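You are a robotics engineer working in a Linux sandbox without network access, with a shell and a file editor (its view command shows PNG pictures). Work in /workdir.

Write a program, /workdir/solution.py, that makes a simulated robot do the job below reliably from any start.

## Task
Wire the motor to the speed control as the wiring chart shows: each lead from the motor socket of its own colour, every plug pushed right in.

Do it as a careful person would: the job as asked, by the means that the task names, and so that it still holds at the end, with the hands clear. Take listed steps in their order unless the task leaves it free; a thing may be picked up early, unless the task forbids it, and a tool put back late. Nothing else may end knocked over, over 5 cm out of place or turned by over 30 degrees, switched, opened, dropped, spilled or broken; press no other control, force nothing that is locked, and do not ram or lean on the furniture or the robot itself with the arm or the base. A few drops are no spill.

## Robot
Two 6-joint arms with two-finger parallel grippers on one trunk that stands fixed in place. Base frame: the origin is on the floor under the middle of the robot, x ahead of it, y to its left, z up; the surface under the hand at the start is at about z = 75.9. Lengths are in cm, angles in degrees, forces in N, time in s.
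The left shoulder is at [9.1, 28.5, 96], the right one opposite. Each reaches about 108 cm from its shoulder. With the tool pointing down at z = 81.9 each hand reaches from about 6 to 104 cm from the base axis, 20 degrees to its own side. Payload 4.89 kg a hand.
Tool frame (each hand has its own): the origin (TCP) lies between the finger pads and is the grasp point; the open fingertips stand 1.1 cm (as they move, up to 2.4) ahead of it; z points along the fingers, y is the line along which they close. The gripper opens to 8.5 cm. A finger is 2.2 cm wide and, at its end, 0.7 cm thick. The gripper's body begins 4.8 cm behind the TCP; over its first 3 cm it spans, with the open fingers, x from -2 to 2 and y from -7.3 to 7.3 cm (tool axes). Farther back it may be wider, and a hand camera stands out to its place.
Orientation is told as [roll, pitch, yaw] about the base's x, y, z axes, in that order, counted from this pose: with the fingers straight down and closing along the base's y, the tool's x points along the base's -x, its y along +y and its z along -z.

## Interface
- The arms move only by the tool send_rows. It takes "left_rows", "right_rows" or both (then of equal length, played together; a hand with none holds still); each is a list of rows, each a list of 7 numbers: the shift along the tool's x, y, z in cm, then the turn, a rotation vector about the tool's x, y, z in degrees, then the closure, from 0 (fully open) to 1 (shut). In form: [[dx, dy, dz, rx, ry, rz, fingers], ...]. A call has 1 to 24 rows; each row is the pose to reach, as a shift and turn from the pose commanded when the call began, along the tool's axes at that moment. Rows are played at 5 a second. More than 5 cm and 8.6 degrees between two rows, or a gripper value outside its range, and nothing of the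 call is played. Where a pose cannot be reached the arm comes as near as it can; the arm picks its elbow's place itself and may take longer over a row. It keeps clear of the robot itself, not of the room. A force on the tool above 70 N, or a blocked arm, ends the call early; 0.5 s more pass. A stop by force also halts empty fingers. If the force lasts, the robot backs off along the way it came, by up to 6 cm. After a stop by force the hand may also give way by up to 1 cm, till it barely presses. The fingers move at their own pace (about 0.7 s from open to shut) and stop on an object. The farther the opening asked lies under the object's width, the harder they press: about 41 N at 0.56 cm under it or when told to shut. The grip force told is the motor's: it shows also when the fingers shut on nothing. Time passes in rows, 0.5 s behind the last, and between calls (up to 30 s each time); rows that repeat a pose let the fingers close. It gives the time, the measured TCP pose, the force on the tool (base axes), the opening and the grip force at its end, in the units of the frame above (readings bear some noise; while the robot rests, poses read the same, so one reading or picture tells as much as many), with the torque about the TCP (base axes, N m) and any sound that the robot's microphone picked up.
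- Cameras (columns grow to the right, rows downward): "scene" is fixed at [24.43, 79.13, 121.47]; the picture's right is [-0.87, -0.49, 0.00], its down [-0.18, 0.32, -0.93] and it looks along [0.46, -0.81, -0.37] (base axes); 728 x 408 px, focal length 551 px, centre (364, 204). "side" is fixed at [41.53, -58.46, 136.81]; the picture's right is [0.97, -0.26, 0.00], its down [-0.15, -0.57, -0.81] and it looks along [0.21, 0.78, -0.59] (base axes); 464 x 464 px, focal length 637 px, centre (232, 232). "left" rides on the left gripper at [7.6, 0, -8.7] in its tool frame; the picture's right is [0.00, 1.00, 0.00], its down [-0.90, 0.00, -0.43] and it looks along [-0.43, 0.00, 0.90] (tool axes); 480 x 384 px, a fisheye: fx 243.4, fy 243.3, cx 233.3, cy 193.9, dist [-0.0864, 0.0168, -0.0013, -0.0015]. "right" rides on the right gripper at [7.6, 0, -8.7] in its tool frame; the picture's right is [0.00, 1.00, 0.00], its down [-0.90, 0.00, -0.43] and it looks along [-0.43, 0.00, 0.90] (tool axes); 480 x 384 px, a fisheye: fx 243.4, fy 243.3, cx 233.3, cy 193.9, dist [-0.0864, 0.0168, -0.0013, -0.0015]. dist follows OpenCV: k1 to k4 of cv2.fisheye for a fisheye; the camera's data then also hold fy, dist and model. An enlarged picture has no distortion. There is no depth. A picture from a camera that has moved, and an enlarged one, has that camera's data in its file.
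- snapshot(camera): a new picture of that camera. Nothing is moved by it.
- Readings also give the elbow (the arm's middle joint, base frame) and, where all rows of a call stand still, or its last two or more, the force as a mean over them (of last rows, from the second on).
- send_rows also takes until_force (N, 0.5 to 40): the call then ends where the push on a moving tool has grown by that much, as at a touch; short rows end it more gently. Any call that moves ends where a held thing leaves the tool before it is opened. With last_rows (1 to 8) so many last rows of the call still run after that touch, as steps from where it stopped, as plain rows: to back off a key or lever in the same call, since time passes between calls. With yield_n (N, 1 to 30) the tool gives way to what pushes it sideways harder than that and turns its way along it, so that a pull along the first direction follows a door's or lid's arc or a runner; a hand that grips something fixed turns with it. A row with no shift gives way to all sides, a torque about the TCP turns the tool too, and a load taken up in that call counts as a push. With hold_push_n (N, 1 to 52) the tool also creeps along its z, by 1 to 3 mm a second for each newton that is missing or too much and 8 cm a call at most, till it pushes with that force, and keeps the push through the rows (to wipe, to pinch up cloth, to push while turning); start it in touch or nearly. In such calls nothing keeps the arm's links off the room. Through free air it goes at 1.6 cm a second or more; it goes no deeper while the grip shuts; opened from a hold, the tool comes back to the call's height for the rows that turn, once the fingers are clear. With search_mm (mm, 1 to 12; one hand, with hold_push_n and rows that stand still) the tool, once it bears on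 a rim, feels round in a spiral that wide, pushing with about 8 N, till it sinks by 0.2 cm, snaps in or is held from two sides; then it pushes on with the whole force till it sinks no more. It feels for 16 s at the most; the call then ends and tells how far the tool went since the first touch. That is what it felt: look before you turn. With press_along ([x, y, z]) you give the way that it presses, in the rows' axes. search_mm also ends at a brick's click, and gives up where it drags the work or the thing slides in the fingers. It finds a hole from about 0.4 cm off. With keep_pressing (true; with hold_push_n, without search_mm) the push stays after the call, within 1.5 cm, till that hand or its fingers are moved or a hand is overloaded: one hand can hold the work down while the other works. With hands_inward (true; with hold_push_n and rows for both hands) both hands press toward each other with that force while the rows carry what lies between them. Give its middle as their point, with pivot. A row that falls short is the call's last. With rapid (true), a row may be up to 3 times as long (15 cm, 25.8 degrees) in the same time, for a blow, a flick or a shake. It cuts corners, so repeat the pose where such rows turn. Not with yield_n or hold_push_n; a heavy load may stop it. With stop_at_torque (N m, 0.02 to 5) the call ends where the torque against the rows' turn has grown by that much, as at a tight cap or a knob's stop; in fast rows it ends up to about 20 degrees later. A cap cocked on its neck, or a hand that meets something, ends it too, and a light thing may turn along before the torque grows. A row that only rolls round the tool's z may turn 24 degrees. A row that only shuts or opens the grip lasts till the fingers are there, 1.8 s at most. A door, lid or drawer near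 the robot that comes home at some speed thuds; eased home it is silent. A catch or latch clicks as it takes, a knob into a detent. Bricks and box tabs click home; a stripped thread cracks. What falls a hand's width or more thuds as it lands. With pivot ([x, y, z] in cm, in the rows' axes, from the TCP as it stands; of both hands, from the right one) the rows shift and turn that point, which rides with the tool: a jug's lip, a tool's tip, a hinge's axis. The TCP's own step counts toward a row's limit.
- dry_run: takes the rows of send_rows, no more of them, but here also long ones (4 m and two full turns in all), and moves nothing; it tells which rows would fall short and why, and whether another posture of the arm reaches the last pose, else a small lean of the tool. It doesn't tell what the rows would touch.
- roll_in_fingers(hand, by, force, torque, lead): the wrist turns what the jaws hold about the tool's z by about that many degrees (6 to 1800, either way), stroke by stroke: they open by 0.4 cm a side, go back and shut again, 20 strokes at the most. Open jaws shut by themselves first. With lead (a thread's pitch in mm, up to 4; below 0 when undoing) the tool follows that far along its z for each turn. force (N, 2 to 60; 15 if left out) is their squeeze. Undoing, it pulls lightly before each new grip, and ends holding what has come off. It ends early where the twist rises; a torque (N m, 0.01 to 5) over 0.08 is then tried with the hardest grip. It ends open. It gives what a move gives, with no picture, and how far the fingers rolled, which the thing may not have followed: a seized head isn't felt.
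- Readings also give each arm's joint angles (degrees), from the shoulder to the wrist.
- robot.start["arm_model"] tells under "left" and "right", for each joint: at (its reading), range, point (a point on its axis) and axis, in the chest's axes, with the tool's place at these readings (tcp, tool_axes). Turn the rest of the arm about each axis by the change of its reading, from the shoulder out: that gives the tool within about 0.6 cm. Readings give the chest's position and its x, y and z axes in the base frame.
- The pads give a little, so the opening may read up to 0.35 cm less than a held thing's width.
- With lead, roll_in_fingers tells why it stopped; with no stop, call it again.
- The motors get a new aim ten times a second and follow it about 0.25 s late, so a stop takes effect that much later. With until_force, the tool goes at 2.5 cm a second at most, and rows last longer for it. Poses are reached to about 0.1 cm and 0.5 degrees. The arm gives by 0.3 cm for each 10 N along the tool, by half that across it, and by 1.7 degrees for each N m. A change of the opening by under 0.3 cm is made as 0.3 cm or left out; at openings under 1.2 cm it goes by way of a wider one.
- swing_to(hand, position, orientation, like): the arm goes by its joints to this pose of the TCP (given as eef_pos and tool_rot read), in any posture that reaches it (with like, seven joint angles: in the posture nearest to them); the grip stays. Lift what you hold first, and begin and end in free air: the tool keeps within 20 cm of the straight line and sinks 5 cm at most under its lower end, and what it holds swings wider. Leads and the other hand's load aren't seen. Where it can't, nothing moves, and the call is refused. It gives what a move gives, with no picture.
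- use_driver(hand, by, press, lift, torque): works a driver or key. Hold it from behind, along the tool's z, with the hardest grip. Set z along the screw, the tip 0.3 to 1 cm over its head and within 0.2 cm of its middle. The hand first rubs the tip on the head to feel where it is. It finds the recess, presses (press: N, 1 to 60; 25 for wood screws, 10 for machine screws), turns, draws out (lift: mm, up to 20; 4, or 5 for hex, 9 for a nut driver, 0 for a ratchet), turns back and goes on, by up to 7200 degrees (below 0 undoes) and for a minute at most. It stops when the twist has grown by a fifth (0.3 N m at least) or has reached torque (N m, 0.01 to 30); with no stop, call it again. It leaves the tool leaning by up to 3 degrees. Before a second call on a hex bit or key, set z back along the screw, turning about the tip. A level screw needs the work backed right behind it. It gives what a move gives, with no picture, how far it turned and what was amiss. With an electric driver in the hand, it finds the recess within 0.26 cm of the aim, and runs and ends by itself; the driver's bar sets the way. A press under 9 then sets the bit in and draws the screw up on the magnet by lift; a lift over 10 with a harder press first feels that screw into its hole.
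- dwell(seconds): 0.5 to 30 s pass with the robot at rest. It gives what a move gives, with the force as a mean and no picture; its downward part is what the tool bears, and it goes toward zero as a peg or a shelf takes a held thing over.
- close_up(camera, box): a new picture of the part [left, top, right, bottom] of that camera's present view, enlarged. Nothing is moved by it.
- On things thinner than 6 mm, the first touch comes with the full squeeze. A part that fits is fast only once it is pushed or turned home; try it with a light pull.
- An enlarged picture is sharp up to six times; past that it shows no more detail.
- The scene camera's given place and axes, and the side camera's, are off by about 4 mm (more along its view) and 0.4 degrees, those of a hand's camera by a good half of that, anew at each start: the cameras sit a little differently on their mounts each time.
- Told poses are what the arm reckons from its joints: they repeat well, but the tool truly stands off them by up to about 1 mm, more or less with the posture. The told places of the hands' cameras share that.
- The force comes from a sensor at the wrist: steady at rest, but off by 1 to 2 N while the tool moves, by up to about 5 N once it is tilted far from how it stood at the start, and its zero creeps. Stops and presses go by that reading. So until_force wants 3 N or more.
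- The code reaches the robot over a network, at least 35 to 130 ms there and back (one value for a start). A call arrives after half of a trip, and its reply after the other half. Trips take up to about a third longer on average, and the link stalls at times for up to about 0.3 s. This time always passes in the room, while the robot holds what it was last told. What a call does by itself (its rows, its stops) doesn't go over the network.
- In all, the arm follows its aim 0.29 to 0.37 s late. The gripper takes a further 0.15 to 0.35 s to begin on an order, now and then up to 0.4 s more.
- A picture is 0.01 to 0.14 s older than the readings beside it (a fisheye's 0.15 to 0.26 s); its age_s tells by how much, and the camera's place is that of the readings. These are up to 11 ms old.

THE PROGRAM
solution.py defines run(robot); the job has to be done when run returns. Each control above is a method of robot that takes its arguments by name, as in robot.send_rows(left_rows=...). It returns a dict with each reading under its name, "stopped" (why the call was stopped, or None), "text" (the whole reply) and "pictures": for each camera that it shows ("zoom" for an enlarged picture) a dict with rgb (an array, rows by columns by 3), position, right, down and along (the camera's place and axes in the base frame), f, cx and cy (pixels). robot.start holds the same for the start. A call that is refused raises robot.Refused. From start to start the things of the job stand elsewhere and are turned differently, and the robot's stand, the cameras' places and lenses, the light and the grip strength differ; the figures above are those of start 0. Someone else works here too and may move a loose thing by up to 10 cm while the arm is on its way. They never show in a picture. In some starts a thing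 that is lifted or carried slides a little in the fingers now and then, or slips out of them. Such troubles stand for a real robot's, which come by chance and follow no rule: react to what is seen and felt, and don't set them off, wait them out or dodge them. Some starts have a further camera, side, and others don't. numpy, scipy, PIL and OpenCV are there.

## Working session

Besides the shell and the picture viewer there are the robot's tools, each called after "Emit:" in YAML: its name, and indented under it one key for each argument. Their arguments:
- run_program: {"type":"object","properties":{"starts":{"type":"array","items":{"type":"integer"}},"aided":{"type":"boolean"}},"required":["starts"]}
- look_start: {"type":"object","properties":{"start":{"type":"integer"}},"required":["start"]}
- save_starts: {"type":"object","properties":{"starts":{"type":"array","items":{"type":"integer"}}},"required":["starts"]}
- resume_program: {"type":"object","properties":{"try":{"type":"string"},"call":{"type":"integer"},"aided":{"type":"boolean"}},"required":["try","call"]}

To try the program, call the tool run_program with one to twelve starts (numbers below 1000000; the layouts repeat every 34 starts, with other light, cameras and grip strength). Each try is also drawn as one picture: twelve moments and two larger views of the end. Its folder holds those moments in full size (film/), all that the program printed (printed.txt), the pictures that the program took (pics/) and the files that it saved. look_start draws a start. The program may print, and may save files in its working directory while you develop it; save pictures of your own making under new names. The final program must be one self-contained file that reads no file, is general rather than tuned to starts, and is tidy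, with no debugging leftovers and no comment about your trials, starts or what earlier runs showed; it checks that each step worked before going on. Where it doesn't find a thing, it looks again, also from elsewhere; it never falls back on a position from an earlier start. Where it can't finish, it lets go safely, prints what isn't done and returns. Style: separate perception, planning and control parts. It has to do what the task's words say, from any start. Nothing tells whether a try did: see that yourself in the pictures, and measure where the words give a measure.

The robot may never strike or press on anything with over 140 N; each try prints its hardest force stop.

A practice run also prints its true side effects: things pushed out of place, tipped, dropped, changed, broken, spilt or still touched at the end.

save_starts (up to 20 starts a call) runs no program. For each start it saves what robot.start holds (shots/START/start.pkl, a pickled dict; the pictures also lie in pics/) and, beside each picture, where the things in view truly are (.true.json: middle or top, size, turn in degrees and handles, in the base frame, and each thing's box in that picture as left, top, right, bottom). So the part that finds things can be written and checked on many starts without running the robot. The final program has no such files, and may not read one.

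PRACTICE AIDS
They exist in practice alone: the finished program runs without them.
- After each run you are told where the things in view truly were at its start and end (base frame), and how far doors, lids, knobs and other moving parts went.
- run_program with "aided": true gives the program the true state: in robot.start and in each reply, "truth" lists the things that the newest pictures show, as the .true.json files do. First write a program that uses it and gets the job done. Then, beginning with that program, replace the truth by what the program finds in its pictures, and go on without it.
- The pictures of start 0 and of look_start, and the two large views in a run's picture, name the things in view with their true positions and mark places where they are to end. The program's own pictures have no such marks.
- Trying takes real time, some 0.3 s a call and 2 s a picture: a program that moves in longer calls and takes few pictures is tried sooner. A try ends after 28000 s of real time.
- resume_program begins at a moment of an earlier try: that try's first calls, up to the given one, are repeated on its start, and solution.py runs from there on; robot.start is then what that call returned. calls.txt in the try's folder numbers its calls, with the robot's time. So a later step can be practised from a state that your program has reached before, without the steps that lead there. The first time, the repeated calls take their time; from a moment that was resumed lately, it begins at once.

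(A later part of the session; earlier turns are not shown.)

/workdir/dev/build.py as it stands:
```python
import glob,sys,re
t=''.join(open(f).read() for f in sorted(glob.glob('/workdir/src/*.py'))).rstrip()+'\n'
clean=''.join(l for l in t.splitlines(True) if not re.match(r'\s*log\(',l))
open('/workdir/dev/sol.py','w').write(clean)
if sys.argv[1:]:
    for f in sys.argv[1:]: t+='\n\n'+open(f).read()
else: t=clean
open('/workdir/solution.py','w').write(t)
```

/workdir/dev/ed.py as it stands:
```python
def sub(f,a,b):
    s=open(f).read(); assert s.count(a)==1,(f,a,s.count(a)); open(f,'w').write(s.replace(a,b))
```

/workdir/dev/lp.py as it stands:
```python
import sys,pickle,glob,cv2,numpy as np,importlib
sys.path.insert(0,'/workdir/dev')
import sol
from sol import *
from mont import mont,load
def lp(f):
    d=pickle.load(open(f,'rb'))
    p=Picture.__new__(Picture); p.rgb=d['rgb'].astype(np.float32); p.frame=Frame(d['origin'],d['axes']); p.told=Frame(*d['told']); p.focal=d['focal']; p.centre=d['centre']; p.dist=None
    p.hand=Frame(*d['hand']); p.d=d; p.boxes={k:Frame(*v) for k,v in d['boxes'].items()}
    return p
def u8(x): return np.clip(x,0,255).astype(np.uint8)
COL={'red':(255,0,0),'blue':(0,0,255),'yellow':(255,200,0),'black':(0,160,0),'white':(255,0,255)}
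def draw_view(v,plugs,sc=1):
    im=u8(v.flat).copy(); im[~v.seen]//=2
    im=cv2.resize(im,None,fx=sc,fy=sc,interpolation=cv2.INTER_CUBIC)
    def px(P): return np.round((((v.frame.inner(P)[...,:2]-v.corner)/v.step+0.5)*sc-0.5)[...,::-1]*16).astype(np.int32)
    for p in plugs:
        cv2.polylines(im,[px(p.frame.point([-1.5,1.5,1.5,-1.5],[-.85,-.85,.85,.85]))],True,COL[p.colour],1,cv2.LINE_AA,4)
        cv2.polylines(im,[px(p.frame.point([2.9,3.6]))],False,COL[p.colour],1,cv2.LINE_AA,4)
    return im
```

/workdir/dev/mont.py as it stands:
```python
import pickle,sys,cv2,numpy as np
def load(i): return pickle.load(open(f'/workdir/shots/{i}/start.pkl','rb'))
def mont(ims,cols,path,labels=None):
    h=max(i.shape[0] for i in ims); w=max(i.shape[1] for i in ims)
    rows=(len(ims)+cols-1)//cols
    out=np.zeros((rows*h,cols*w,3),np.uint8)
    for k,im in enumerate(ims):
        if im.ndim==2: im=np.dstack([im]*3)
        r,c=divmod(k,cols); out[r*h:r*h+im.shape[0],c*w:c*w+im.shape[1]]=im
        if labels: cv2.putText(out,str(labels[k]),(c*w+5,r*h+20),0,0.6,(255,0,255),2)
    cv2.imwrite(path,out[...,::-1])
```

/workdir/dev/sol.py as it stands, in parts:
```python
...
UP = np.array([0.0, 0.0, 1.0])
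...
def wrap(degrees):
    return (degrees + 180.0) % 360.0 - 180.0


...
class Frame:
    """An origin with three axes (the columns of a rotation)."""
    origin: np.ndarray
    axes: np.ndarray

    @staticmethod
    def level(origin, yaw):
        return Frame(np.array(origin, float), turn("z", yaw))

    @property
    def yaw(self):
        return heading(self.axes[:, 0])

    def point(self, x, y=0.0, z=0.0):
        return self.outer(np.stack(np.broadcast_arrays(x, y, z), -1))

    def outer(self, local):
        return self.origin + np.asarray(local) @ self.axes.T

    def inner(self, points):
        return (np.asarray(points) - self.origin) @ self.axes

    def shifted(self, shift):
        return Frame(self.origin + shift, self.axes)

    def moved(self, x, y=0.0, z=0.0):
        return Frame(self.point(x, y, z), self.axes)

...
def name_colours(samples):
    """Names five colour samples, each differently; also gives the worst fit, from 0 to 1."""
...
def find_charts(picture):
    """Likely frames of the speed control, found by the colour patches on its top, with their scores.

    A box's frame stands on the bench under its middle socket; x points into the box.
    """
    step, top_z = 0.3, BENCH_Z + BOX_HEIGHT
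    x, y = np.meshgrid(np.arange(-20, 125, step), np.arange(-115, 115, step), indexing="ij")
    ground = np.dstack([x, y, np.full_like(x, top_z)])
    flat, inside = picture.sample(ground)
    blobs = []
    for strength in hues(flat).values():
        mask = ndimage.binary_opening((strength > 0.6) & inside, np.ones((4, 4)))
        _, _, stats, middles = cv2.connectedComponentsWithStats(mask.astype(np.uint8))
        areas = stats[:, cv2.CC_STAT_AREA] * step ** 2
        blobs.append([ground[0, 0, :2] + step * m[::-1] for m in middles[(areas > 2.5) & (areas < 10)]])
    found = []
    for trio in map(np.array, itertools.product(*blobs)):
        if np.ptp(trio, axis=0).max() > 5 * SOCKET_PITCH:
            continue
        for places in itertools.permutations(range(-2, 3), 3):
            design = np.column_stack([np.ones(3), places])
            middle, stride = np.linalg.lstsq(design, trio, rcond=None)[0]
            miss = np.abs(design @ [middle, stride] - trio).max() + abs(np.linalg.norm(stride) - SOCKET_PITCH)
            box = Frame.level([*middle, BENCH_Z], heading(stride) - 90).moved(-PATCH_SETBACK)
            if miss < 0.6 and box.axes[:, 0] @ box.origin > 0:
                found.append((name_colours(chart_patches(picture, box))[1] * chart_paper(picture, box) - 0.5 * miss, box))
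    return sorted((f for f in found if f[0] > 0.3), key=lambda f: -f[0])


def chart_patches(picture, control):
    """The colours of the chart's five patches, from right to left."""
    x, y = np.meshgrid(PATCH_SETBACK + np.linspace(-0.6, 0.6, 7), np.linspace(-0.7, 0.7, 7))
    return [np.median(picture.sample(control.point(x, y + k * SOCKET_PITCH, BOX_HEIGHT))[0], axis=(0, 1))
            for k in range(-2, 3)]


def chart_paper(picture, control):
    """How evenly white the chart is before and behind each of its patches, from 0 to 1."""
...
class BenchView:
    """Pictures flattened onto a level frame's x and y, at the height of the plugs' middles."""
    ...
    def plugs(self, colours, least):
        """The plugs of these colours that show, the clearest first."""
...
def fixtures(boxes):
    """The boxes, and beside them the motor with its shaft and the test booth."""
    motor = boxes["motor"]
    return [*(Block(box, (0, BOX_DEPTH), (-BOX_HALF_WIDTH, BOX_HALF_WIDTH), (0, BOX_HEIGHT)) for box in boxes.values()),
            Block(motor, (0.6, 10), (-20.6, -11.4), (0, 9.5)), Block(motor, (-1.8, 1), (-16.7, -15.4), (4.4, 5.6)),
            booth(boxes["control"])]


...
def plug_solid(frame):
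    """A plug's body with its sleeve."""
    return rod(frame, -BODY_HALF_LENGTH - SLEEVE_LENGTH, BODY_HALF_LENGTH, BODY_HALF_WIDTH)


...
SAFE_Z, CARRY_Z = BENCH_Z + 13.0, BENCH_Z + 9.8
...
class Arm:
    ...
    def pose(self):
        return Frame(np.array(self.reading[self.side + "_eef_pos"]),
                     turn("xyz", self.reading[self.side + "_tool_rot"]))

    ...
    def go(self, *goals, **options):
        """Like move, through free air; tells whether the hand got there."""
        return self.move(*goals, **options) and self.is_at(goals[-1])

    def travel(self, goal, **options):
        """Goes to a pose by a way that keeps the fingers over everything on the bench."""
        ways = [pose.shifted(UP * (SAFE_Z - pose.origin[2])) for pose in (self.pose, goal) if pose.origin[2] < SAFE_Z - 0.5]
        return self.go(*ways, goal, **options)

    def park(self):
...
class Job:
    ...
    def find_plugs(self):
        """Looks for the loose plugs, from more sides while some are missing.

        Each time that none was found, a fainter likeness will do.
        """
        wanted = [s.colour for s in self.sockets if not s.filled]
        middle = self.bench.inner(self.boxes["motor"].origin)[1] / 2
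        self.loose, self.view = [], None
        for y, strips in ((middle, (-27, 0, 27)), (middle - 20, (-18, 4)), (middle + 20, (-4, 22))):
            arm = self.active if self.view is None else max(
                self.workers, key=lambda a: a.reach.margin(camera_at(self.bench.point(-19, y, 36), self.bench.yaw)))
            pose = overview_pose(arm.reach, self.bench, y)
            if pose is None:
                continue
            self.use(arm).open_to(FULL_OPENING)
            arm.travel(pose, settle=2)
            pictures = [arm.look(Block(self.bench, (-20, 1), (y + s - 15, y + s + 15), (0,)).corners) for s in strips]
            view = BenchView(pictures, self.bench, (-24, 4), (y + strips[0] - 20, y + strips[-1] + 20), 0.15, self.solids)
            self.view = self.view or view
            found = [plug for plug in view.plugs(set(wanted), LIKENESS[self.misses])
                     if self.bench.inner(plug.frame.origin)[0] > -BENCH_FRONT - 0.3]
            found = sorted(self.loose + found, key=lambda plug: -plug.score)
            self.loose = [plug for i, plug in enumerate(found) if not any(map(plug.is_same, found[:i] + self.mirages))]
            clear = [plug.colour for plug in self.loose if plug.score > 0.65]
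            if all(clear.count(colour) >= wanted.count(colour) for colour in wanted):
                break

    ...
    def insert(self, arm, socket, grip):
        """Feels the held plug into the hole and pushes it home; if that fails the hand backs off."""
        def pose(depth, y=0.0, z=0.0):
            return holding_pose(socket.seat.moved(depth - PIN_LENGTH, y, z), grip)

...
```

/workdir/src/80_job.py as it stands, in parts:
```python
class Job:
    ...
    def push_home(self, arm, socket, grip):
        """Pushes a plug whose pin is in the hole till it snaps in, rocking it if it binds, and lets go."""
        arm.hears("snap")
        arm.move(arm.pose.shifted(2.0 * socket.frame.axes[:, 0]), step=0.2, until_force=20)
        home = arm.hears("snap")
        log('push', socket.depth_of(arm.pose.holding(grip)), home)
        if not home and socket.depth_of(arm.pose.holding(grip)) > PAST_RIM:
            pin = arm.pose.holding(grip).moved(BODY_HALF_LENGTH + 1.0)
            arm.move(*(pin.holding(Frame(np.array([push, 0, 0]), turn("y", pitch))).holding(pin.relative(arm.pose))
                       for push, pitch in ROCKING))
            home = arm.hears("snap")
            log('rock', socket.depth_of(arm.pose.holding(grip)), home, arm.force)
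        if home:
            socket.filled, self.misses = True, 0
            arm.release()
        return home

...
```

```bash
cd /workdir; cut -c1-170 runs/032_start77/log.txt | grep -v "plugs \|carry"; cp -r src /tmp/src_v6; python3 dev/build.py dev/log.py; python3 - <<'E'
import re
used=set(list(range(24))+[34,38,39,42,43,46,52,53,55,57,119,122]+list(range(68,92)))
import glob,collections
c=collections.Counter(int(re.search(r'start(\d+)',d).group(1))%34 for d in glob.glob('runs/0[2]*'))
print(sorted(c.items(),key=lambda x:x[1])); print([k for k in range(24) if k not in c])
E
```

```text
760 #6 haul white None
770 #13 haul white None
781 #20 NEXT  [whi -7.2 -24.2 -51 0.26] motor 0
785 #21 close  [whi -8.3 -23.2 156 0.33; yel -10.8 -25.7 128 0.26; whi -10.7 -22.1 158 0.26; bla -6.7 -26.5 -10 0.25; red -7.6 -22.6 177 0.24; yel -12.0 -22.5 -81 0.24; b
785 #21 outline [whi -9.0 -22.6 -32 0.33] 1.00
796 #28 haul white None
806 #35 NEXT  [whi -7.2 -24.2 -50 0.25] motor 1
811 #36 close  [whi -8.2 -23.1 158 0.33; yel -10.8 -25.8 129 0.26; whi -10.7 -22.2 159 0.25; bla -6.5 -26.5 -10 0.25; yel -11.9 -22.7 -81 0.24; red -7.5 -22.6 178 0.24; b
811 #36 outline [whi -9.0 -22.6 -33 0.33] 1.00
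813 #37 tilt 33.88 1.07 -0.29
813 #37 grasp left [2.40 3.64 0 <[0.70 0.00 -2.22]|[-0.00 12.00 -0.00]>]
819 #37 down [-0.04 -0.01 0.02] False
821 #37 grip 1.33 29.50
839 #44 NEXT  [whi -10.0 -21.3 119 0.40] motor 2
844 #45 close  [whi -9.9 -22.4 109 0.45; whi -10.8 -20.3 118 0.35; bla -14.5 -20.7 120 0.29; yel -8.5 -27.8 -49 0.28; red -8.9 -24.3 -170 0.27; red -11.7 -23.1 159 0.25; 
844 #45 outline [whi -9.5 -22.9 -58 0.45] 1.34
851 #46 tilt 17.26 1.43 -0.16
851 #46 grasp left [2.40 2.05 0 <[0.70 -0.00 -2.26]|[-7.00 6.00 0.00]>]
857 #46 down [-0.04 -0.04 0.02] False
860 #46 grip 0.33 29.90
867 #49 NEXT  [whi -7.1 -20.9 -39 0.90] motor 3
870 #50 close  [whi -7.1 -20.8 -38 0.82; whi -10.2 -17.8 131 0.33; whi -5.7 -22.5 -48 0.29; yel -11.8 -18.1 98 0.29; yel -10.2 -26.8 127 0.28; red -9.8 -24.3 179 0.27; re
870 #50 outline [whi -7.2 -20.8 -38 0.82] 1.49
873 #51 tilt 6.04 1.20 0.42
873 #51 grasp left [2.40 0.23 0 <[0.25 0.00 -2.22]|[0.00 0.00 0.00]>]
879 #51 down [0.05 -0.10 -0.01] False
881 #51 grip 1.33 29.70
887 #52 held [-0.01 -0.10 0.05 5.80] 0.78 False
889 #53 held [0.05 -0.05 0.04 5.74] 0.76 False
891 #54 held [0.07 -0.08 0.04 5.68] 0.58 False
899 #55 hole -0.00 1.19
902 #55 probe 0 0.04 [0.54 0.02 -0.07] False
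902 #55   ! heard: snap
905 #55 push 1.54 True
911 #56 seats control [[-0.03 1.19] [-0.08 1.08] [-0.07 1.09] [-0.12 1.09] [-0.06 1.01]]
914 #57 seats motor [[-0.05 1.02] [-0.10 1.19] [0.07 1.09] [-0.00 1.11] [0.01 1.10]]
[(14, 1), (2, 1), (15, 1), (7, 1), (10, 1), (6, 1), (16, 1), (22, 1), (11, 1), (3, 1), (1, 1), (13, 1), (8, 2), (0, 2), (9, 2), (12, 2), (23, 2), (18, 2), (21, 2), (5, 2), (19, 2), (20, 4), (17, 4), (4, 4)]
[]
```

```bash
cd /workdir; awk 'length>120{print FILENAME": "FNR": "length}' src/*.py; python3 -m pyflakes dev/sol.py 2>&1 | head; python3 - <<'E'
import ast,re
s=open('/workdir/dev/sol.py').read(); t=ast.parse(s)
names=[n.name for n in ast.walk(t) if isinstance(n,(ast.FunctionDef,ast.ClassDef))]+[x.id for n in t.body if isinstance(n,ast.Assign) for tt in n.targets for x in ast.walk(tt) if isinstance(x,ast.Name)]
print([n for n in names if len(re.findall(r'\b'+n+r'\b',s))<2]); print(len(s.splitlines()))
E
```

```text
src/20_picture.py: 90: 122
src/70_arm.py: 95: 124
src/80_job.py: 128: 122
src/80_job.py: 313: 123
python3.13: No module named pyflakes
['force']
1568
```

```bash
cd /workdir; cat > /tmp/e.py <<'E'
import sys; sys.path.insert(0,'/workdir/dev')
from ed import sub
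Q,P,L,J,A='src/20_picture.py','src/40_plugs.py','src/60_plan.py','src/80_job.py','src/70_arm.py'
sub(Q,'''                found.append((name_colours(chart_patches(picture, box))[1] * chart_paper(picture, box) - 0.5 * miss, box))
''','''                likeness = name_colours(chart_patches(picture, box))[1] * chart_paper(picture, box)
                found.append((likeness - 0.5 * miss, box))
''')
sub(A,'''        ways = [pose.shifted(UP * (SAFE_Z - pose.origin[2])) for pose in (self.pose, goal) if pose.origin[2] < SAFE_Z - 0.5]
        return self.go(*ways, goal, **options)
''','''        low = [pose for pose in (self.pose, goal) if pose.origin[2] < SAFE_Z - 0.5]
        return self.go(*(pose.shifted(UP * (SAFE_Z - pose.origin[2])) for pose in low), goal, **options)
''')
sub(A,'''    @property
    def force(self):
        return np.array(self.reading[self.side + "_wrist_force"])

''','')
sub(J,", home, arm.force)",", home)")
sub(J,'''            view = BenchView(pictures, self.bench, (-24, 4), (y + strips[0] - 20, y + strips[-1] + 20), 0.15, self.solids)
''','''            span = (y + strips[0] - 20, y + strips[-1] + 20)
            view = BenchView(pictures, self.bench, (-24, 4), span, 0.15, self.solids)
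''')
E
python3 /tmp/e.py; sed -i 's/arm\.force/arm.reading[arm.side+"_wrist_force"]/' dev/exph.py; python3 dev/build.py dev/log.py; awk 'length>120{print FILENAME": "FNR": "$0}' dev/sol.py; python3 -c "import solution"; rm -f log.txt
```

```text
(no output)
```

Emit:
run_program:
  starts: [106,107,110,111,114,117,118,153,120,121,156,123]

```text
start 106: the program ran to its end; ended at 567 s after 283 calls; force stops 0; side effects: none; picture: runs/033_start106/film.png
truly, at the start (base frame, cm): yellow patch lead middle [37.2, -50.0, 76.3]; yellow plug middle [48.6, -33.2, 76.5], turned 51.0 degrees; yellow plug middle [25.6, -66.7, 76.5], turned -61.0 degrees; white patch lead middle [49.6, -39.2, 76.2]; white plug middle [64.4, -25.0, 76.5], turned -61.0 degrees; white plug middle [34.1, -52.5, 76.6], turned -145.0 degrees; black patch lead middle [41.4, -42.6, 76.2]; black plug middle [57.1, -29.6, 76.5], turned 27.0 degrees; black plug middle [26.1, -56.1, 76.5], turned -146.0 degrees; blue patch lead middle [50.3, -43.8, 76.2]; blue plug middle [64.6, -29.1, 76.5], turned 73.0 degrees; blue plug middle [36.0, -58.5, 76.5], turned -149.0 degrees; red patch lead middle [49.1, -51.6, 76.2]; red plug middle [63.8, -37.2, 76.5], turned 10.0 degrees; red plug middle [34.5, -65.9, 76.5], turned -170.0 degrees; hand brush middle [29.0, -120.9, 99.9], turned -131.0 degrees
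truly, at the end (base frame, cm): yellow patch lead middle [43.1, -45.9, 78.0]; yellow plug middle [58.0, -42.6, 79.9], turned -161.0 degrees; yellow plug middle [39.3, -61.4, 79.9], turned 66.0 degrees; white patch lead middle [49.9, -39.2, 78.3]; white plug middle [65.7, -35.0, 79.9], turned 5.0 degrees; white plug middle [46.9, -53.8, 80.0], turned -57.0 degrees; black patch lead middle [43.3, -45.2, 78.3]; black plug middle [55.5, -45.2, 79.9], turned -78.0 degrees; black plug middle [41.8, -58.9, 79.9], turned -140.0 degrees; blue patch lead middle [48.7, -41.0, 77.6]; blue plug middle [63.1, -37.5, 79.9], turned 45.0 degrees; blue plug middle [49.4, -51.3, 79.9], turned -7.0 degrees; red patch lead middle [46.4, -41.3, 77.5]; red plug middle [60.6, -40.1, 79.9], turned 83.0 degrees; red plug middle [44.4, -56.3, 79.9], turned -149.0 degrees
truly, parts that move: meter switch turns from 0 (shut) to 90 (open) degrees: 0 at the start, 0 to 0 on the way, 0 at the end; red mains switch turns from 0 (shut) to 90 (open) degrees: 0 at the start, 0 to 0 on the way, 0 at the end

start 107: the program ran to its end; ended at 573 s after 287 calls; force stops 0; side effects: none; picture: runs/033_start107/film.png
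truly, at the start (base frame, cm): yellow patch lead middle [62.6, -9.3, 76.2]; yellow plug middle [60.7, 11.1, 76.5], turned 57.0 degrees; yellow plug middle [65.2, -29.6, 76.5], turned -95.0 degrees; white patch lead middle [63.5, 1.5, 76.2]; white plug middle [61.7, 22.0, 76.5], turned 67.0 degrees; white plug middle [65.1, -18.9, 76.5], turned -89.0 degrees; black patch lead middle [68.6, -0.1, 76.2]; black plug middle [68.2, 20.4, 76.5], turned 80.0 degrees; black plug middle [68.8, -20.6, 76.5], turned -87.0 degrees; blue patch lead middle [76.6, 8.1, 76.2]; blue plug middle [76.3, 28.7, 76.5], turned 142.0 degrees; blue plug middle [76.8, -12.4, 76.5], turned -133.0 degrees; red patch lead middle [74.8, -0.8, 76.2]; red plug middle [75.6, 19.6, 76.5], turned 91.0 degrees; red plug middle [75.6, -21.2, 76.5], turned -99.0 degrees
truly, at the end (base frame, cm): yellow patch lead middle [67.6, -7.1, 78.8]; yellow plug middle [76.2, 5.9, 79.9], turned -39.0 degrees; yellow plug middle [76.2, -20.7, 79.9], turned 20.0 degrees; white patch lead middle [67.7, 3.6, 78.7]; white plug middle [76.2, 16.7, 79.9], turned 130.0 degrees; white plug middle [76.2, -9.9, 79.9], turned -2.0 degrees; black patch lead middle [66.5, -6.2, 77.9]; black plug middle [76.2, 2.3, 79.9], turned 23.0 degrees; black plug middle [76.2, -17.1, 79.9], turned -90.0 degrees; blue patch lead middle [66.3, 3.8, 77.7]; blue plug middle [76.2, 13.1, 79.9], turned -91.0 degrees; blue plug middle [76.2, -6.3, 79.9], turned 180.0 degrees; red patch lead middle [66.8, -2.3, 78.0]; red plug middle [76.2, 9.5, 79.9], turned -106.0 degrees; red plug middle [76.2, -13.5, 79.9], turned -72.0 degrees
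truly, parts that move: meter switch turns from 0 (shut) to 90 (open) degrees: 0 at the start, 0 to 0 on the way, 0 at the end; red mains switch turns from 0 (shut) to 90 (open) degrees: 0 at the start, 0 to 0 on the way, 0 at the end

start 110: the program ran to its end; ended at 526 s after 246 calls; force stops 0; side effects: none; picture: runs/033_start110/film.png
truly, at the start (base frame, cm): yellow patch lead middle [67.4, -14.0, 76.2]; yellow plug middle [66.5, 6.5, 76.5], turned 71.0 degrees; yellow plug middle [68.3, -34.5, 76.5], turned -83.0 degrees; white patch lead middle [71.9, 2.8, 76.2]; white plug middle [73.1, 23.3, 76.5], turned 72.0 degrees; white plug middle [70.9, -17.6, 76.5], turned -102.0 degrees; black patch lead middle [72.7, -6.7, 76.3]; black plug middle [66.4, 12.1, 76.5], turned 119.0 degrees; black plug middle [71.7, -26.7, 76.5], turned -73.0 degrees; blue patch lead middle [79.8, 3.6, 76.2]; blue plug middle [82.9, 23.9, 76.5], turned 132.0 degrees; blue plug middle [76.8, -16.7, 76.5], turned -128.0 degrees; red patch lead middle [80.1, -8.7, 76.3]; red plug middle [79.8, 11.8, 76.6], turned 88.0 degrees; red plug middle [80.9, -29.2, 76.5], turned -86.0 degrees
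truly, at the end (base frame, cm): yellow patch lead middle [72.6, -12.2, 78.6]; yellow plug middle [81.2, 0.9, 79.9], turned 82.0 degrees; yellow plug middle [81.2, -25.7, 79.9], turned 26.0 degrees; white patch lead middle [72.9, -1.7, 78.0]; white plug middle [81.2, 11.7, 79.9], turned 102.0 degrees; white plug middle [81.2, -14.9, 79.9], turned 104.0 degrees; black patch lead middle [72.7, -10.7, 77.6]; black plug middle [81.2, -2.7, 79.9], turned -11.0 degrees; black plug middle [81.2, -22.1, 79.9], turned -90.0 degrees; blue patch lead middle [72.4, -3.9, 77.8]; blue plug middle [81.2, 8.1, 79.9], turned 170.0 degrees; blue plug middle [81.2, -11.3, 79.9], turned 148.0 degrees; red patch lead middle [72.2, -8.0, 77.7]; red plug middle [81.2, 4.5, 79.9], turned -92.0 degrees; red plug middle [81.2, -18.5, 79.9], turned -65.0 degrees
truly, parts that move: meter switch turns from 0 (shut) to 90 (open) degrees: 0 at the start, 0 to 0 on the way, 0 at the end; red mains switch turns from 0 (shut) to 90 (open) degrees: 0 at the start, 0 to 0 on the way, 0 at the end

start 111: the program ran to its end; ended at 450 s after 233 calls; force stops 0; side effects: none; picture: runs/033_start111/film.png
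truly, at the start (base frame, cm): yellow patch lead middle [42.7, 37.5, 76.2]; yellow plug middle [28.8, 52.5, 76.5], turned 110.0 degrees; yellow plug middle [56.7, 22.5, 76.5], turned -8.0 degrees; white patch lead middle [37.1, 41.7, 76.2]; white plug middle [22.7, 56.3, 76.5], turned 119.0 degrees; white plug middle [51.4, 27.0, 76.5], turned -90.0 degrees; black patch lead middle [53.9, 36.9, 76.2]; black plug middle [39.0, 51.0, 76.5], turned 126.0 degrees; black plug middle [68.8, 22.7, 76.5], turned -41.0 degrees; blue patch lead middle [49.1, 48.8, 76.3]; blue plug middle [36.2, 64.6, 76.5], turned -156.0 degrees; blue plug middle [61.6, 32.7, 76.6], turned -49.0 degrees; red patch lead middle [53.5, 42.8, 76.3]; red plug middle [39.4, 57.6, 76.5], turned -162.0 degrees; red plug middle [67.9, 28.2, 76.5], turned -119.0 degrees; plain yoke clamp middle [31.0, 105.9, 76.3], turned 67.0 degrees
truly, at the end (base frame, cm): yellow patch lead middle [52.9, 35.8, 78.6]; yellow plug middle [49.7, 51.0, 79.9], turned 140.0 degrees; yellow plug middle [68.5, 32.2, 79.9], turned -146.0 degrees; white patch lead middle [45.3, 43.3, 78.7]; white plug middle [42.1, 58.6, 79.9], turned 143.0 degrees; white plug middle [60.9, 39.8, 79.9], turned -87.0 degrees; black patch lead middle [52.1, 34.5, 77.8]; black plug middle [52.3, 48.4, 79.9], turned -76.0 degrees; black plug middle [66.0, 34.7, 79.9], turned 154.0 degrees; blue patch lead middle [44.5, 42.1, 77.8]; blue plug middle [44.6, 56.1, 79.9], turned -50.0 degrees; blue plug middle [58.3, 42.4, 79.9], turned 145.0 degrees; red patch lead middle [49.0, 38.5, 77.8]; red plug middle [47.2, 53.5, 79.9], turned -46.0 degrees; red plug middle [63.4, 37.3, 79.9], turned -161.0 degrees
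truly, parts that move: meter switch turns from 0 (shut) to 90 (open) degrees: 0 at the start, 0 to 0 on the way, 0 at the end; red mains switch turns from 0 (shut) to 90 (open) degrees: 0 at the start, 0 to 0 on the way, 0 at the end

start 114: the program ran to its end; ended at 495 s after 241 calls; force stops 0; side effects: none; picture: runs/033_start114/film.png
truly, at the start (base frame, cm): yellow patch lead middle [63.1, -3.3, 76.2]; yellow plug middle [63.3, 17.2, 76.5], turned 57.0 degrees; yellow plug middle [63.4, -23.8, 76.5], turned -83.0 degrees; white patch lead middle [70.1, 12.8, 76.3]; white plug middle [75.7, 32.1, 76.5], turned 47.0 degrees; white plug middle [64.1, -6.3, 76.5], turned -99.0 degrees; black patch lead middle [66.5, 3.2, 76.2]; black plug middle [67.0, 23.7, 76.5], turned 78.0 degrees; black plug middle [67.5, -17.2, 76.5], turned -87.0 degrees; blue patch lead middle [70.8, 8.5, 76.3]; blue plug middle [70.9, 29.0, 76.5], turned 99.0 degrees; blue plug middle [70.5, -12.0, 76.5], turned -123.0 degrees; red patch lead middle [74.0, 0.1, 76.2]; red plug middle [75.7, 20.5, 76.5], turned 90.0 degrees; red plug middle [72.4, -20.4, 76.5], turned -101.0 degrees
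truly, at the end (base frame, cm): yellow patch lead middle [67.6, -2.3, 78.7]; yellow plug middle [76.2, 10.9, 79.9], turned -5.0 degrees; yellow plug middle [76.2, -15.7, 79.9], turned 55.0 degrees; white patch lead middle [67.8, 8.6, 78.4]; white plug middle [76.2, 21.7, 79.9], turned 140.0 degrees; white plug middle [76.2, -4.9, 79.9], turned -153.0 degrees; black patch lead middle [66.2, -2.3, 77.9]; black plug middle [76.2, 7.3, 79.9], turned 60.0 degrees; black plug middle [76.2, -12.1, 79.9], turned -126.0 degrees; blue patch lead middle [66.3, 7.8, 77.7]; blue plug middle [76.2, 18.1, 79.9], turned 176.0 degrees; blue plug middle [76.2, -1.3, 79.9], turned 142.0 degrees; red patch lead middle [66.9, 2.7, 77.8]; red plug middle [76.2, 14.5, 79.9], turned 136.0 degrees; red plug middle [76.2, -8.5, 79.9], turned 79.0 degrees
truly, parts that move: meter switch turns from 0 (shut) to 90 (open) degrees: 0 at the start, 0 to 0 on the way, 0 at the end; red mains switch turns from 0 (shut) to 90 (open) degrees: 0 at the start, 0 to 0 on the way, 0 at the end

start 117: the program ran to its end; ended at 590 s after 309 calls; force stops 0; side effects: none; picture: runs/033_start117/film.png
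truly, at the start (base frame, cm): yellow patch lead middle [61.7, -1.8, 76.2]; yellow plug middle [60.8, 18.7, 76.5], turned 71.0 degrees; yellow plug middle [62.6, -22.3, 76.5], turned -83.0 degrees; white patch lead middle [65.9, 0.2, 76.2]; white plug middle [65.8, 20.7, 76.5], turned 74.0 degrees; white plug middle [65.8, -20.3, 76.5], turned -94.0 degrees; black patch lead middle [68.0, -9.3, 76.2]; black plug middle [69.4, 11.2, 76.5], turned 76.0 degrees; black plug middle [66.6, -29.7, 76.5], turned -91.0 degrees; blue patch lead middle [70.7, -0.4, 76.2]; blue plug middle [70.0, 20.1, 76.5], turned 119.0 degrees; blue plug middle [71.5, -20.8, 76.5], turned -102.0 degrees; red patch lead middle [74.8, -0.3, 76.2]; red plug middle [74.3, 20.1, 76.5], turned 97.0 degrees; red plug middle [75.5, -20.8, 76.5], turned -94.0 degrees
truly, at the end (base frame, cm): yellow patch lead middle [67.9, -7.4, 78.2]; yellow plug middle [76.2, 5.9, 79.9], turned -122.0 degrees; yellow plug middle [76.1, -20.7, 79.9], turned -137.0 degrees; white patch lead middle [67.7, 3.2, 78.2]; white plug middle [76.2, 16.7, 79.9], turned 130.0 degrees; white plug middle [76.2, -9.9, 79.9], turned 59.0 degrees; black patch lead middle [66.4, -7.7, 77.6]; black plug middle [76.2, 2.3, 79.9], turned -117.0 degrees; black plug middle [76.2, -17.1, 79.9], turned -145.0 degrees; blue patch lead middle [67.0, 2.9, 78.1]; blue plug middle [76.2, 13.1, 79.9], turned -149.0 degrees; blue plug middle [76.2, -6.3, 79.9], turned 148.0 degrees; red patch lead middle [67.0, -1.9, 77.7]; red plug middle [76.2, 9.5, 79.9], turned -96.0 degrees; red plug middle [76.2, -13.5, 79.9], turned -173.0 degrees
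truly, parts that move: meter switch turns from 0 (shut) to 90 (open) degrees: 0 at the start, 0 to 0 on the way, 0 at the end; red mains switch turns from 0 (shut) to 90 (open) degrees: 0 at the start, 0 to 0 on the way, 0 at the end

start 118: the program ran to its end; ended at 495 s after 227 calls; force stops 0; side effects: none; picture: runs/033_start118/film.png
truly, at the start (base frame, cm): yellow patch lead middle [72.0, -2.7, 76.2]; yellow plug middle [71.2, 17.8, 76.5], turned 71.0 degrees; yellow plug middle [72.8, -23.2, 76.5], turned -83.0 degrees; white patch lead middle [75.9, 0.2, 76.2]; white plug middle [75.8, 20.7, 76.5], turned 74.0 degrees; white plug middle [75.8, -20.3, 76.5], turned -94.0 degrees; black patch lead middle [78.4, -8.6, 76.2]; black plug middle [78.7, 11.9, 76.5], turned 78.0 degrees; black plug middle [78.0, -29.1, 76.5], turned -89.0 degrees; blue patch lead middle [83.9, 9.1, 76.2]; blue plug middle [86.2, 29.4, 76.5], turned 87.0 degrees; blue plug middle [81.0, -11.2, 76.5], turned -122.0 degrees; red patch lead middle [83.4, -4.9, 76.3]; red plug middle [83.0, 15.6, 76.6], turned 91.0 degrees; red plug middle [83.5, -25.4, 76.5], turned 50.0 degrees
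truly, at the end (base frame, cm): yellow patch lead middle [77.6, -7.1, 78.7]; yellow plug middle [86.2, 5.9, 79.9], turned -46.0 degrees; yellow plug middle [86.2, -20.7, 79.9], turned 43.0 degrees; white patch lead middle [77.7, 3.5, 78.6]; white plug middle [86.2, 16.7, 79.9], turned 84.0 degrees; white plug middle [86.2, -9.9, 79.9], turned -64.0 degrees; black patch lead middle [76.6, -6.0, 77.8]; black plug middle [86.2, 2.3, 79.9], turned 125.0 degrees; black plug middle [86.2, -17.1, 79.9], turned 161.0 degrees; blue patch lead middle [76.3, 3.9, 77.7]; blue plug middle [86.2, 13.1, 79.9], turned -91.0 degrees; blue plug middle [86.2, -6.3, 79.9], turned -138.0 degrees; red patch lead middle [77.2, -3.1, 77.7]; red plug middle [86.2, 9.5, 79.9], turned -151.0 degrees; red plug middle [86.2, -13.5, 79.9], turned 84.0 degrees
truly, parts that move: meter switch turns from 0 (shut) to 90 (open) degrees: 0 at the start, 0 to 0 on the way, 0 at the end; red mains switch turns from 0 (shut) to 90 (open) degrees: 0 at the start, 0 to 0 on the way, 0 at the end

start 153: the program ran to its end; ended at 514 s after 247 calls; force stops 0; side effects: none; picture: runs/033_start153/film.png
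truly, at the start (base frame, cm): yellow patch lead middle [72.6, -18.4, 76.2]; yellow plug middle [66.9, 1.0, 76.5], turned 112.0 degrees; yellow plug middle [79.4, -37.7, 76.5], turned -58.0 degrees; white patch lead middle [70.6, 2.2, 76.3]; white plug middle [73.1, 22.6, 76.5], turned -38.0 degrees; white plug middle [67.1, -18.0, 76.6], turned -102.0 degrees; black patch lead middle [73.1, -12.8, 76.3]; black plug middle [73.2, 7.7, 76.5], turned 44.0 degrees; black plug middle [74.2, -33.1, 76.5], turned -81.0 degrees; blue patch lead middle [77.8, 0.1, 76.2]; blue plug middle [80.0, 20.5, 76.5], turned 113.0 degrees; blue plug middle [77.1, -20.3, 76.5], turned -136.0 degrees; red patch lead middle [78.4, -8.6, 76.3]; red plug middle [77.4, 11.9, 76.6], turned 96.0 degrees; red plug middle [78.5, -29.1, 76.5], turned -80.0 degrees
truly, at the end (base frame, cm): yellow patch lead middle [72.6, -12.1, 78.2]; yellow plug middle [81.2, 0.9, 79.9], turned 109.0 degrees; yellow plug middle [81.2, -25.7, 79.9], turned -79.0 degrees; white patch lead middle [72.9, -1.3, 78.3]; white plug middle [81.2, 11.7, 79.9], turned 64.0 degrees; white plug middle [81.2, -14.9, 79.9], turned 23.0 degrees; black patch lead middle [71.7, -12.0, 77.6]; black plug middle [81.2, -2.7, 79.9], turned -46.0 degrees; black plug middle [81.2, -22.1, 79.9], turned 130.0 degrees; blue patch lead middle [72.0, 0.4, 77.7]; blue plug middle [81.2, 8.1, 79.9], turned 144.0 degrees; blue plug middle [81.2, -11.3, 79.9], turned 124.0 degrees; red patch lead middle [72.4, -7.9, 77.9]; red plug middle [81.2, 4.5, 79.9], turned -124.0 degrees; red plug middle [81.2, -18.5, 79.9], turned -86.0 degrees
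truly, parts that move: meter switch turns from 0 (shut) to 90 (open) degrees: 0 at the start, 0 to 0 on the way, 0 at the end; red mains switch turns from 0 (shut) to 90 (open) degrees: 0 at the start, 0 to 0 on the way, 0 at the end

start 120: the program ran to its end; ended at 556 s after 293 calls; force stops 0; side effects: none; picture: runs/033_start120/film.png
truly, at the start (base frame, cm): yellow patch lead middle [63.3, -10.1, 76.2]; yellow plug middle [63.6, 10.4, 76.5], turned 68.0 degrees; yellow plug middle [62.9, -30.6, 76.5], turned -86.0 degrees; white patch lead middle [66.8, 4.5, 76.2]; white plug middle [67.0, 25.0, 76.5], turned 74.0 degrees; white plug middle [66.5, -16.0, 76.5], turned -95.0 degrees; black patch lead middle [61.2, -1.5, 76.2]; black plug middle [61.3, 19.0, 76.5], turned 79.0 degrees; black plug middle [60.9, -22.0, 76.5], turned -88.0 degrees; blue patch lead middle [75.9, 10.4, 76.2]; blue plug middle [79.1, 30.7, 76.5], turned 117.0 degrees; blue plug middle [74.1, -10.0, 76.5], turned -118.0 degrees; red patch lead middle [71.5, -7.9, 76.2]; red plug middle [73.6, 12.5, 76.5], turned 90.0 degrees; red plug middle [69.6, -28.3, 76.5], turned -101.0 degrees
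truly, at the end (base frame, cm): yellow patch lead middle [67.6, -7.4, 78.6]; yellow plug middle [76.2, 5.9, 79.9], turned 38.0 degrees; yellow plug middle [76.2, -20.7, 79.9], turned -138.0 degrees; white patch lead middle [66.2, 3.7, 77.1]; white plug middle [76.2, 16.7, 79.9], turned -85.0 degrees; white plug middle [66.5, -15.9, 76.5], turned -172.0 degrees; black patch lead middle [66.1, -7.4, 78.4]; black plug middle [76.2, 2.3, 79.9], turned -104.0 degrees; black plug middle [76.2, -17.1, 79.9], turned -32.0 degrees; blue patch lead middle [66.9, 4.7, 77.9]; blue plug middle [76.2, 13.1, 79.9], turned -126.0 degrees; blue plug middle [76.2, -6.3, 79.9], turned 94.0 degrees; red patch lead middle [66.9, -2.5, 77.8]; red plug middle [76.2, 9.5, 79.9], turned -89.0 degrees; red plug middle [76.2, -13.5, 79.9], turned 32.0 degrees
truly, parts that move: meter switch turns from 0 (shut) to 90 (open) degrees: 0 at the start, 0 to 0 on the way, 0 at the end; red mains switch turns from 0 (shut) to 90 (open) degrees: 0 at the start, 0 to 0 on the way, 0 at the end
Not done: the white lead is not plugged into the motor box.

start 121: the program ran to its end; ended at 536 s after 261 calls; force stops 0; side effects: none; picture: runs/033_start121/film.png
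truly, at the start (base frame, cm): yellow patch lead middle [48.5, 30.9, 76.2]; yellow plug middle [33.4, 44.8, 76.5], turned 116.0 degrees; yellow plug middle [63.5, 17.0, 76.5], turned -38.0 degrees; white patch lead middle [47.1, 37.9, 76.2]; white plug middle [32.6, 52.3, 76.5], turned 119.0 degrees; white plug middle [61.6, 23.3, 76.5], turned -49.0 degrees; black patch lead middle [51.7, 38.6, 76.2]; black plug middle [37.1, 53.1, 76.5], turned 125.0 degrees; black plug middle [66.1, 24.1, 76.5], turned -43.0 degrees; blue patch lead middle [50.6, 43.8, 76.2]; blue plug middle [36.1, 58.3, 76.5], turned 160.0 degrees; blue plug middle [65.1, 29.3, 76.5], turned -57.0 degrees; red patch lead middle [55.9, 44.1, 76.2]; red plug middle [42.0, 59.1, 76.5], turned 139.0 degrees; red plug middle [70.0, 29.1, 76.5], turned -53.0 degrees; meter switch middle [62.0, 67.6, 78.2], turned to 0.0 degrees (shut 0.0, open 90.0)
truly, at the end (base frame, cm): yellow patch lead middle [52.9, 35.7, 78.7]; yellow plug middle [49.7, 51.0, 79.9], turned -33.0 degrees; yellow plug middle [68.5, 32.2, 79.9], turned 24.0 degrees; white patch lead middle [45.6, 43.1, 78.7]; white plug middle [42.1, 58.6, 79.9], turned 111.0 degrees; white plug middle [60.9, 39.8, 79.9], turned -38.0 degrees; black patch lead middle [51.6, 35.4, 77.9]; black plug middle [52.3, 48.4, 79.9], turned 94.0 degrees; black plug middle [66.0, 34.7, 79.9], turned -64.0 degrees; blue patch lead middle [44.9, 41.8, 77.8]; blue plug middle [44.6, 56.1, 79.9], turned -59.0 degrees; blue plug middle [58.3, 42.4, 79.9], turned -57.0 degrees; red patch lead middle [48.8, 38.6, 77.8]; red plug middle [47.2, 53.5, 79.9], turned -95.0 degrees; red plug middle [63.4, 37.3, 79.9], turned 96.0 degrees
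truly, parts that move: meter switch turns from 0 (shut) to 90 (open) degrees: 0 at the start, 0 to 0 on the way, 0 at the end; red mains switch turns from 0 (shut) to 90 (open) degrees: 0 at the start, 0 to 0 on the way, 0 at the end

start 156: the program ran to its end; ended at 532 s after 242 calls; force stops 0; side effects: none; picture: runs/033_start156/film.png
truly, at the start (base frame, cm): yellow patch lead middle [67.1, 7.1, 76.2]; yellow plug middle [67.4, 27.6, 76.5], turned 67.0 degrees; yellow plug middle [66.7, -13.4, 76.5], turned -86.0 degrees; white patch lead middle [71.8, 15.5, 76.2]; white plug middle [73.3, 35.9, 76.5], turned 70.0 degrees; white plug middle [70.3, -5.0, 76.5], turned -98.0 degrees; black patch lead middle [76.6, 18.3, 76.2]; black plug middle [78.3, 38.7, 76.5], turned 128.0 degrees; black plug middle [73.7, -2.0, 76.5], turned -109.0 degrees; blue patch lead middle [76.6, 10.2, 76.3]; blue plug middle [74.3, 30.4, 76.5], turned 85.0 degrees; blue plug middle [76.8, -10.3, 76.5], turned -81.0 degrees; red patch lead middle [80.5, 3.6, 76.2]; red plug middle [80.0, 24.1, 76.5], turned 97.0 degrees; red plug middle [81.1, -16.9, 76.5], turned -94.0 degrees
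truly, at the end (base frame, cm): yellow patch lead middle [72.7, 2.9, 78.7]; yellow plug middle [81.2, 15.9, 79.9], turned -6.0 degrees; yellow plug middle [81.2, -10.7, 79.9], turned 6.0 degrees; white patch lead middle [72.7, 13.4, 78.5]; white plug middle [81.2, 26.7, 79.9], turned -128.0 degrees; white plug middle [81.2, 0.1, 79.9], turned 134.0 degrees; black patch lead middle [73.0, 5.1, 77.6]; black plug middle [81.2, 12.3, 79.9], turned -36.0 degrees; black plug middle [81.2, -7.1, 79.9], turned -90.0 degrees; blue patch lead middle [72.0, 11.2, 77.9]; blue plug middle [81.2, 23.1, 79.9], turned -113.0 degrees; blue plug middle [81.2, 3.7, 79.9], turned -167.0 degrees; red patch lead middle [71.9, 7.3, 77.8]; red plug middle [81.2, 19.5, 79.9], turned -91.0 degrees; red plug middle [81.2, -3.5, 79.9], turned 50.0 degrees
truly, parts that move: meter switch turns from 0 (shut) to 90 (open) degrees: 0 at the start, 0 to 0 on the way, 0 at the end; red mains switch turns from 0 (shut) to 90 (open) degrees: 0 at the start, 0 to 0 on the way, 0 at the end

start 123: the program ran to its end; ended at 459 s after 227 calls; force stops 0; side effects: none; picture: runs/033_start123/film.png
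truly, at the start (base frame, cm): yellow patch lead middle [62.1, -17.2, 76.2]; yellow plug middle [64.8, 3.1, 76.5], turned 54.0 degrees; yellow plug middle [61.1, -37.7, 76.5], turned -66.0 degrees; white patch lead middle [61.4, -6.8, 76.2]; white plug middle [63.0, 13.6, 76.5], turned 56.0 degrees; white plug middle [60.1, -27.2, 76.5], turned -107.0 degrees; black patch lead middle [68.6, -14.4, 76.2]; black plug middle [68.3, 6.1, 76.5], turned 80.0 degrees; black plug middle [68.8, -34.9, 76.5], turned -87.0 degrees; blue patch lead middle [74.6, -5.0, 76.2]; blue plug middle [77.4, 15.3, 76.5], turned 127.0 degrees; blue plug middle [71.3, -25.2, 76.5], turned -96.0 degrees; red patch lead middle [75.0, -17.8, 76.3]; red plug middle [72.7, 2.4, 76.6], turned 104.0 degrees; red plug middle [75.4, -38.3, 76.5], turned -108.0 degrees
truly, at the end (base frame, cm): yellow patch lead middle [67.7, -17.2, 78.6]; yellow plug middle [76.2, -4.1, 79.9], turned 34.0 degrees; yellow plug middle [76.2, -30.7, 79.9], turned -87.0 degrees; white patch lead middle [67.7, -6.7, 78.7]; white plug middle [76.2, 6.7, 79.9], turned -17.0 degrees; white plug middle [76.2, -19.9, 79.9], turned 125.0 degrees; black patch lead middle [66.3, -17.4, 77.8]; black plug middle [76.2, -7.7, 79.9], turned -89.0 degrees; black plug middle [76.2, -27.1, 79.9], turned 129.0 degrees; blue patch lead middle [66.3, -6.9, 77.7]; blue plug middle [76.2, 3.1, 79.9], turned 161.0 degrees; blue plug middle [76.2, -16.3, 79.9], turned 92.0 degrees; red patch lead middle [66.9, -12.4, 77.8]; red plug middle [76.2, -0.5, 79.9], turned -93.0 degrees; red plug middle [76.2, -23.5, 79.9], turned 90.0 degrees
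truly, parts that move: meter switch turns from 0 (shut) to 90 (open) degrees: 0 at the start, 0 to 0 on the way, 0 at the end; red mains switch turns from 0 (shut) to 90 (open) degrees: 0 at the start, 0 to 0 on the way, 0 at the end
```

```bash
cd /workdir; cp -r src /tmp/src_v7; python3 dev/odd.py runs/033*; grep -n "plugs\|NEXT\|close\|outline\|haul" runs/033_start120/log.txt | cut -c1-230 | (head -3; echo; tail -42)
```

```text
== 033_start106 14 tries 
#32 (t10)   [red -8.1 8.1 70 0.95] control 1 | grasp right [2.4 3.54 0 <[0.25 0 -2.57]|[14.0 12.0 0]>] | down [0.03 0.01 -0.03] | grip 0 21.0
#81    [whi -13.5 -26.9 -106 0.84] motor 0 | grasp right [2.4 0.3 0 <[0.25 0 -2.22]|[0 6.0 0]>] | down [-0.02 -0.05 0.01] | grip 1.33 30.7 | held [-0.01 -0.01 -0.01 -0.39] 1.01 | hole 0.01 1.25 | p0.06:0.47 push 0.96 | rock 1.48 True
   S S .h(t0) . X S(t1) .h(t0) . . . . . X .
== 033_start107 13 tries 
   S .h(t-6) S .h . S(t0) .h(t-3) . .h(t0) . .h . .
== 033_start110 11 tries 
   .h . . . p2 S .h(t1) . . . .
== 033_start111 10 tries 
   .h . . .h .h p2 .h . .h .
== 033_start114 11 tries 
   S .(t0) . . .(t-8) . . . .h . .
== 033_start117 12 tries 
#74    [yel -14.1 -34.0 -70 1.02] motor 0 | grasp right [2.4 0 0 ] | down [-0.06 0 0.02] | grip 1.27 23.4 | held [-0.08 -0.04 0 0.07] 1.13 | hole 0.04 1.28 | p0.01:0.65 push 1.43 True | haul white None | haul white None
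#98 (t0)   [whi -11.4 -25.5 -77 0.35] motor 0 | grasp left [2.4 1.6 2.0 ] | down [-2.09 -0.12 -1.18] True
   . S .(t-3) .h . .h . . . X X .e(t-2)
== 033_start118 10 tries 
   . . . . . . . . .h .
== 033_start120 9 tries Not done: the white lead is not plugged into the motor box.
#77    [bla -15.6 -36.0 -68 0.91] motor 0 | grasp right [2.4 0 0 ] | down [-0.01 0 -0.02] | grip 1.29 28.8 | held [-0.09 -0.1 0.01 -0.83] 1.14 | hole -0.03 1.2 | p0:0.48 push 1.41 True | haul white None | haul white None | haul white None | haul white None | haul white None
   . . . . . . . . X
== 033_start121 13 tries 
   S .(t1) S . S(t-6) .(t0) . . . . . . .
== 033_start123 10 tries 
   .h . . .h . . . . . .
== 033_start153 11 tries 
#15 (t-20)   [red -4.2 -33.7 -91 0.82] motor 0 | grasp right [2.4 2.11 0 <[0.25 0 -2.29]|[-14.0 0 0]>] | down [0.03 -0.02 -0.04] | grip 1.4 32.9 | held [-0.72 -0.13 0.03 8.16] 0.99 | held [-0.68 -0.14 0.03 7.8] 1.0 | held [-0.72 -0.17 0.03 7.49] 1.0 | spot -12.5 -33.48
   . X . .(t-1) . . . . . .h .
== 033_start156 11 tries 
#19    [red -3.6 -30.5 -52 0.88] motor 0 | grasp right [2.4 1.24 0 <[0.7 0 -2.26]|[-7.0 6.0 0]>] | down [0 0.01 0.05] | grip 1.33 42.7 | held [0.13 -0.06 0.05 4.98] 1.0 | held [0.11 -0.07 0.04 4.44] 0.99 | held [0.07 -0.04 0.04 4.71] 1.01 | hole -0.01 1.15 | p-0.12:0.52 push 1.43 | rock 1.56 True
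   . S X . .(t-7) . . . . . .
11:29 #9 plugs  [yel -14.4 -40.1 -89 1.11; yel -13.8 0.7 89 1.07; blu -3.3 -19.4 -92 1.04; blu 1.8 21.4 79 1.04; bla -16.5 -31.4 -90 1.00; bla -16.1 9.6 89 0.93; red -3.9 3.0 82 0.91; red -7.8 -37.7 -95 0.88; whi -10.8 -25.5 -90 0
12:29 #9 NEXT  [blu -3.3 -19.4 -92 1.04] motor 0
13:35 #10 close  [blu -3.3 -19.3 -91 1.10]

5 -177 0.54; bla -5.3 -49.5 0 0.53]
132:415 #75 plugs  [bla -15.6 -36.0 -68 0.91; bla -19.5 -21.8 81 0.56; bla -18.1 -49.5 -177 0.54; bla -5.3 -49.5 0 0.53; bla -19.2 -25.9 -80 0.50]
133:421 #77 plugs  [bla -15.6 -36.0 -68 0.91; bla -19.5 -21.8 81 0.56; bla -18.1 -49.5 -177 0.54; bla -5.3 -49.5 0 0.53; bla -19.2 -25.9 -80 0.50]
134:421 #77 NEXT  [bla -15.6 -36.0 -68 0.91] motor 0
135:428 #78 close  [bla -15.7 -35.9 -67 1.11]
136:428 #78 outline [bla -15.7 -35.8 -65 1.11] 1.89
147:463 #83 plugs  []
148:466 #85 plugs  []
149:472 #87 plugs  []
150:472 #87 haul white None
151:475 #90 plugs  []
152:483 #92 plugs  []
153:489 #94 plugs  []
154:489 #94 haul white None
155:492 #97 plugs  []
156:500 #99 plugs  []
157:506 #101 plugs  []
158:506 #101 haul white None
159:509 #104 plugs  []
160:517 #106 plugs  []
161:523 #108 plugs  []
162:523 #108 haul white None
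163:526 #111 plugs  []
164:534 #113 plugs  []
165:540 #115 plugs  []
166:540 #115 haul white None
```

```bash
cd /workdir; grep -n "whi" runs/033_start120/log.txt | grep -o "#[0-9]* [a-zA-Z]*\|whi [-0-9. ]*" | tr '\n' ' ' | cut -c1-1500; echo; cat > /tmp/w.py <<'E'
import sys; sys.path.insert(0,'/workdir/dev')
from lp import *
rows=[]
for run,ks in (('033_start120',(7,8,9)),('033_start120',(81,82,83)),('033_start117',(78,79,80))):
    P=[lp(glob.glob('/workdir/runs/%s/%03d*.pkl'%(run,k))[0]) for k in ks]; b=P[0].boxes['control']
    S=fixtures(P[0].boxes)+[plug_solid(Frame(o,a).moved(-1.5)) for _,c,o,a,f in P[0].d['sockets'] if f]
    v=BenchView(P,b,(-22,2),(-46,24),0.15,S)
    print(ks,[(np.round(b.inner(p.frame.origin)[:2],1).tolist(),round(wrap(p.frame.yaw-b.yaw)),round(p.score,2)) for p in v.plugs(['white'],0.1)][:5])
    rows.append(np.hstack([u8(v.flat),u8(np.dstack([v.maps['white']*255]*3))]))
cv2.imwrite('/workdir/v/a.png',cv2.resize(np.vstack(rows),None,fx=1.6,fy=1.6)[...,::-1])
E
rm -f v/a.png; python3 /tmp/w.py
```

```text
#3 control #6 motor #9 plugs whi -10.8 -25.5 -90 0.86 whi -10.4 15.7 89 0.81 #15 plugs whi -10.8 -25.5 -89 0.86 whi -10.3 15.6 90 0.77 #21 plugs whi -10.8 -25.5 -90 0.86 whi -10.3 15.6 89 0.77 #27 plugs whi -10.8 -25.5 -90 0.91 whi -10.4 15.7 89 0.83 #33 plugs whi -10.4 15.7 89 0.84 #35 plugs whi -10.4 15.7 89 0.84 #37 plugs whi -10.4 15.7 89 0.84 #43 plugs whi -10.4 15.7 89 0.80 #45 plugs whi -10.4 15.7 89 0.80 #47 plugs whi -10.4 15.7 89 0.80 #47 NEXT whi -10.4 15.7 89 0.80 #48 close whi -10.6 15.2 86 0.79 #48 outline whi -10.6 15.3 89 0.79 #87 haul #94 haul #101 haul #108 haul #115 haul 

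(7, 8, 9) [([-10.7, -25.5], -90, 0.85), ([-10.5, 15.8], 90, 0.76), ([-10.3, 18.0], 89, 0.29), ([-10.6, -27.7], -87, 0.28), ([-10.8, 11.6], -99, 0.18)]
(81, 82, 83) [([-12.0, 0.5], -109, 0.15), ([-4.6, 8.6], 19, 0.12)]
(78, 79, 80) [([-11.5, -25.6], -72, 0.36), ([-10.6, -27.7], -60, 0.25), ([-8.4, -27.3], -11, 0.16), ([-4.2, 8.6], 19, 0.13), ([-12.5, -29.1], -119, 0.12)]
```

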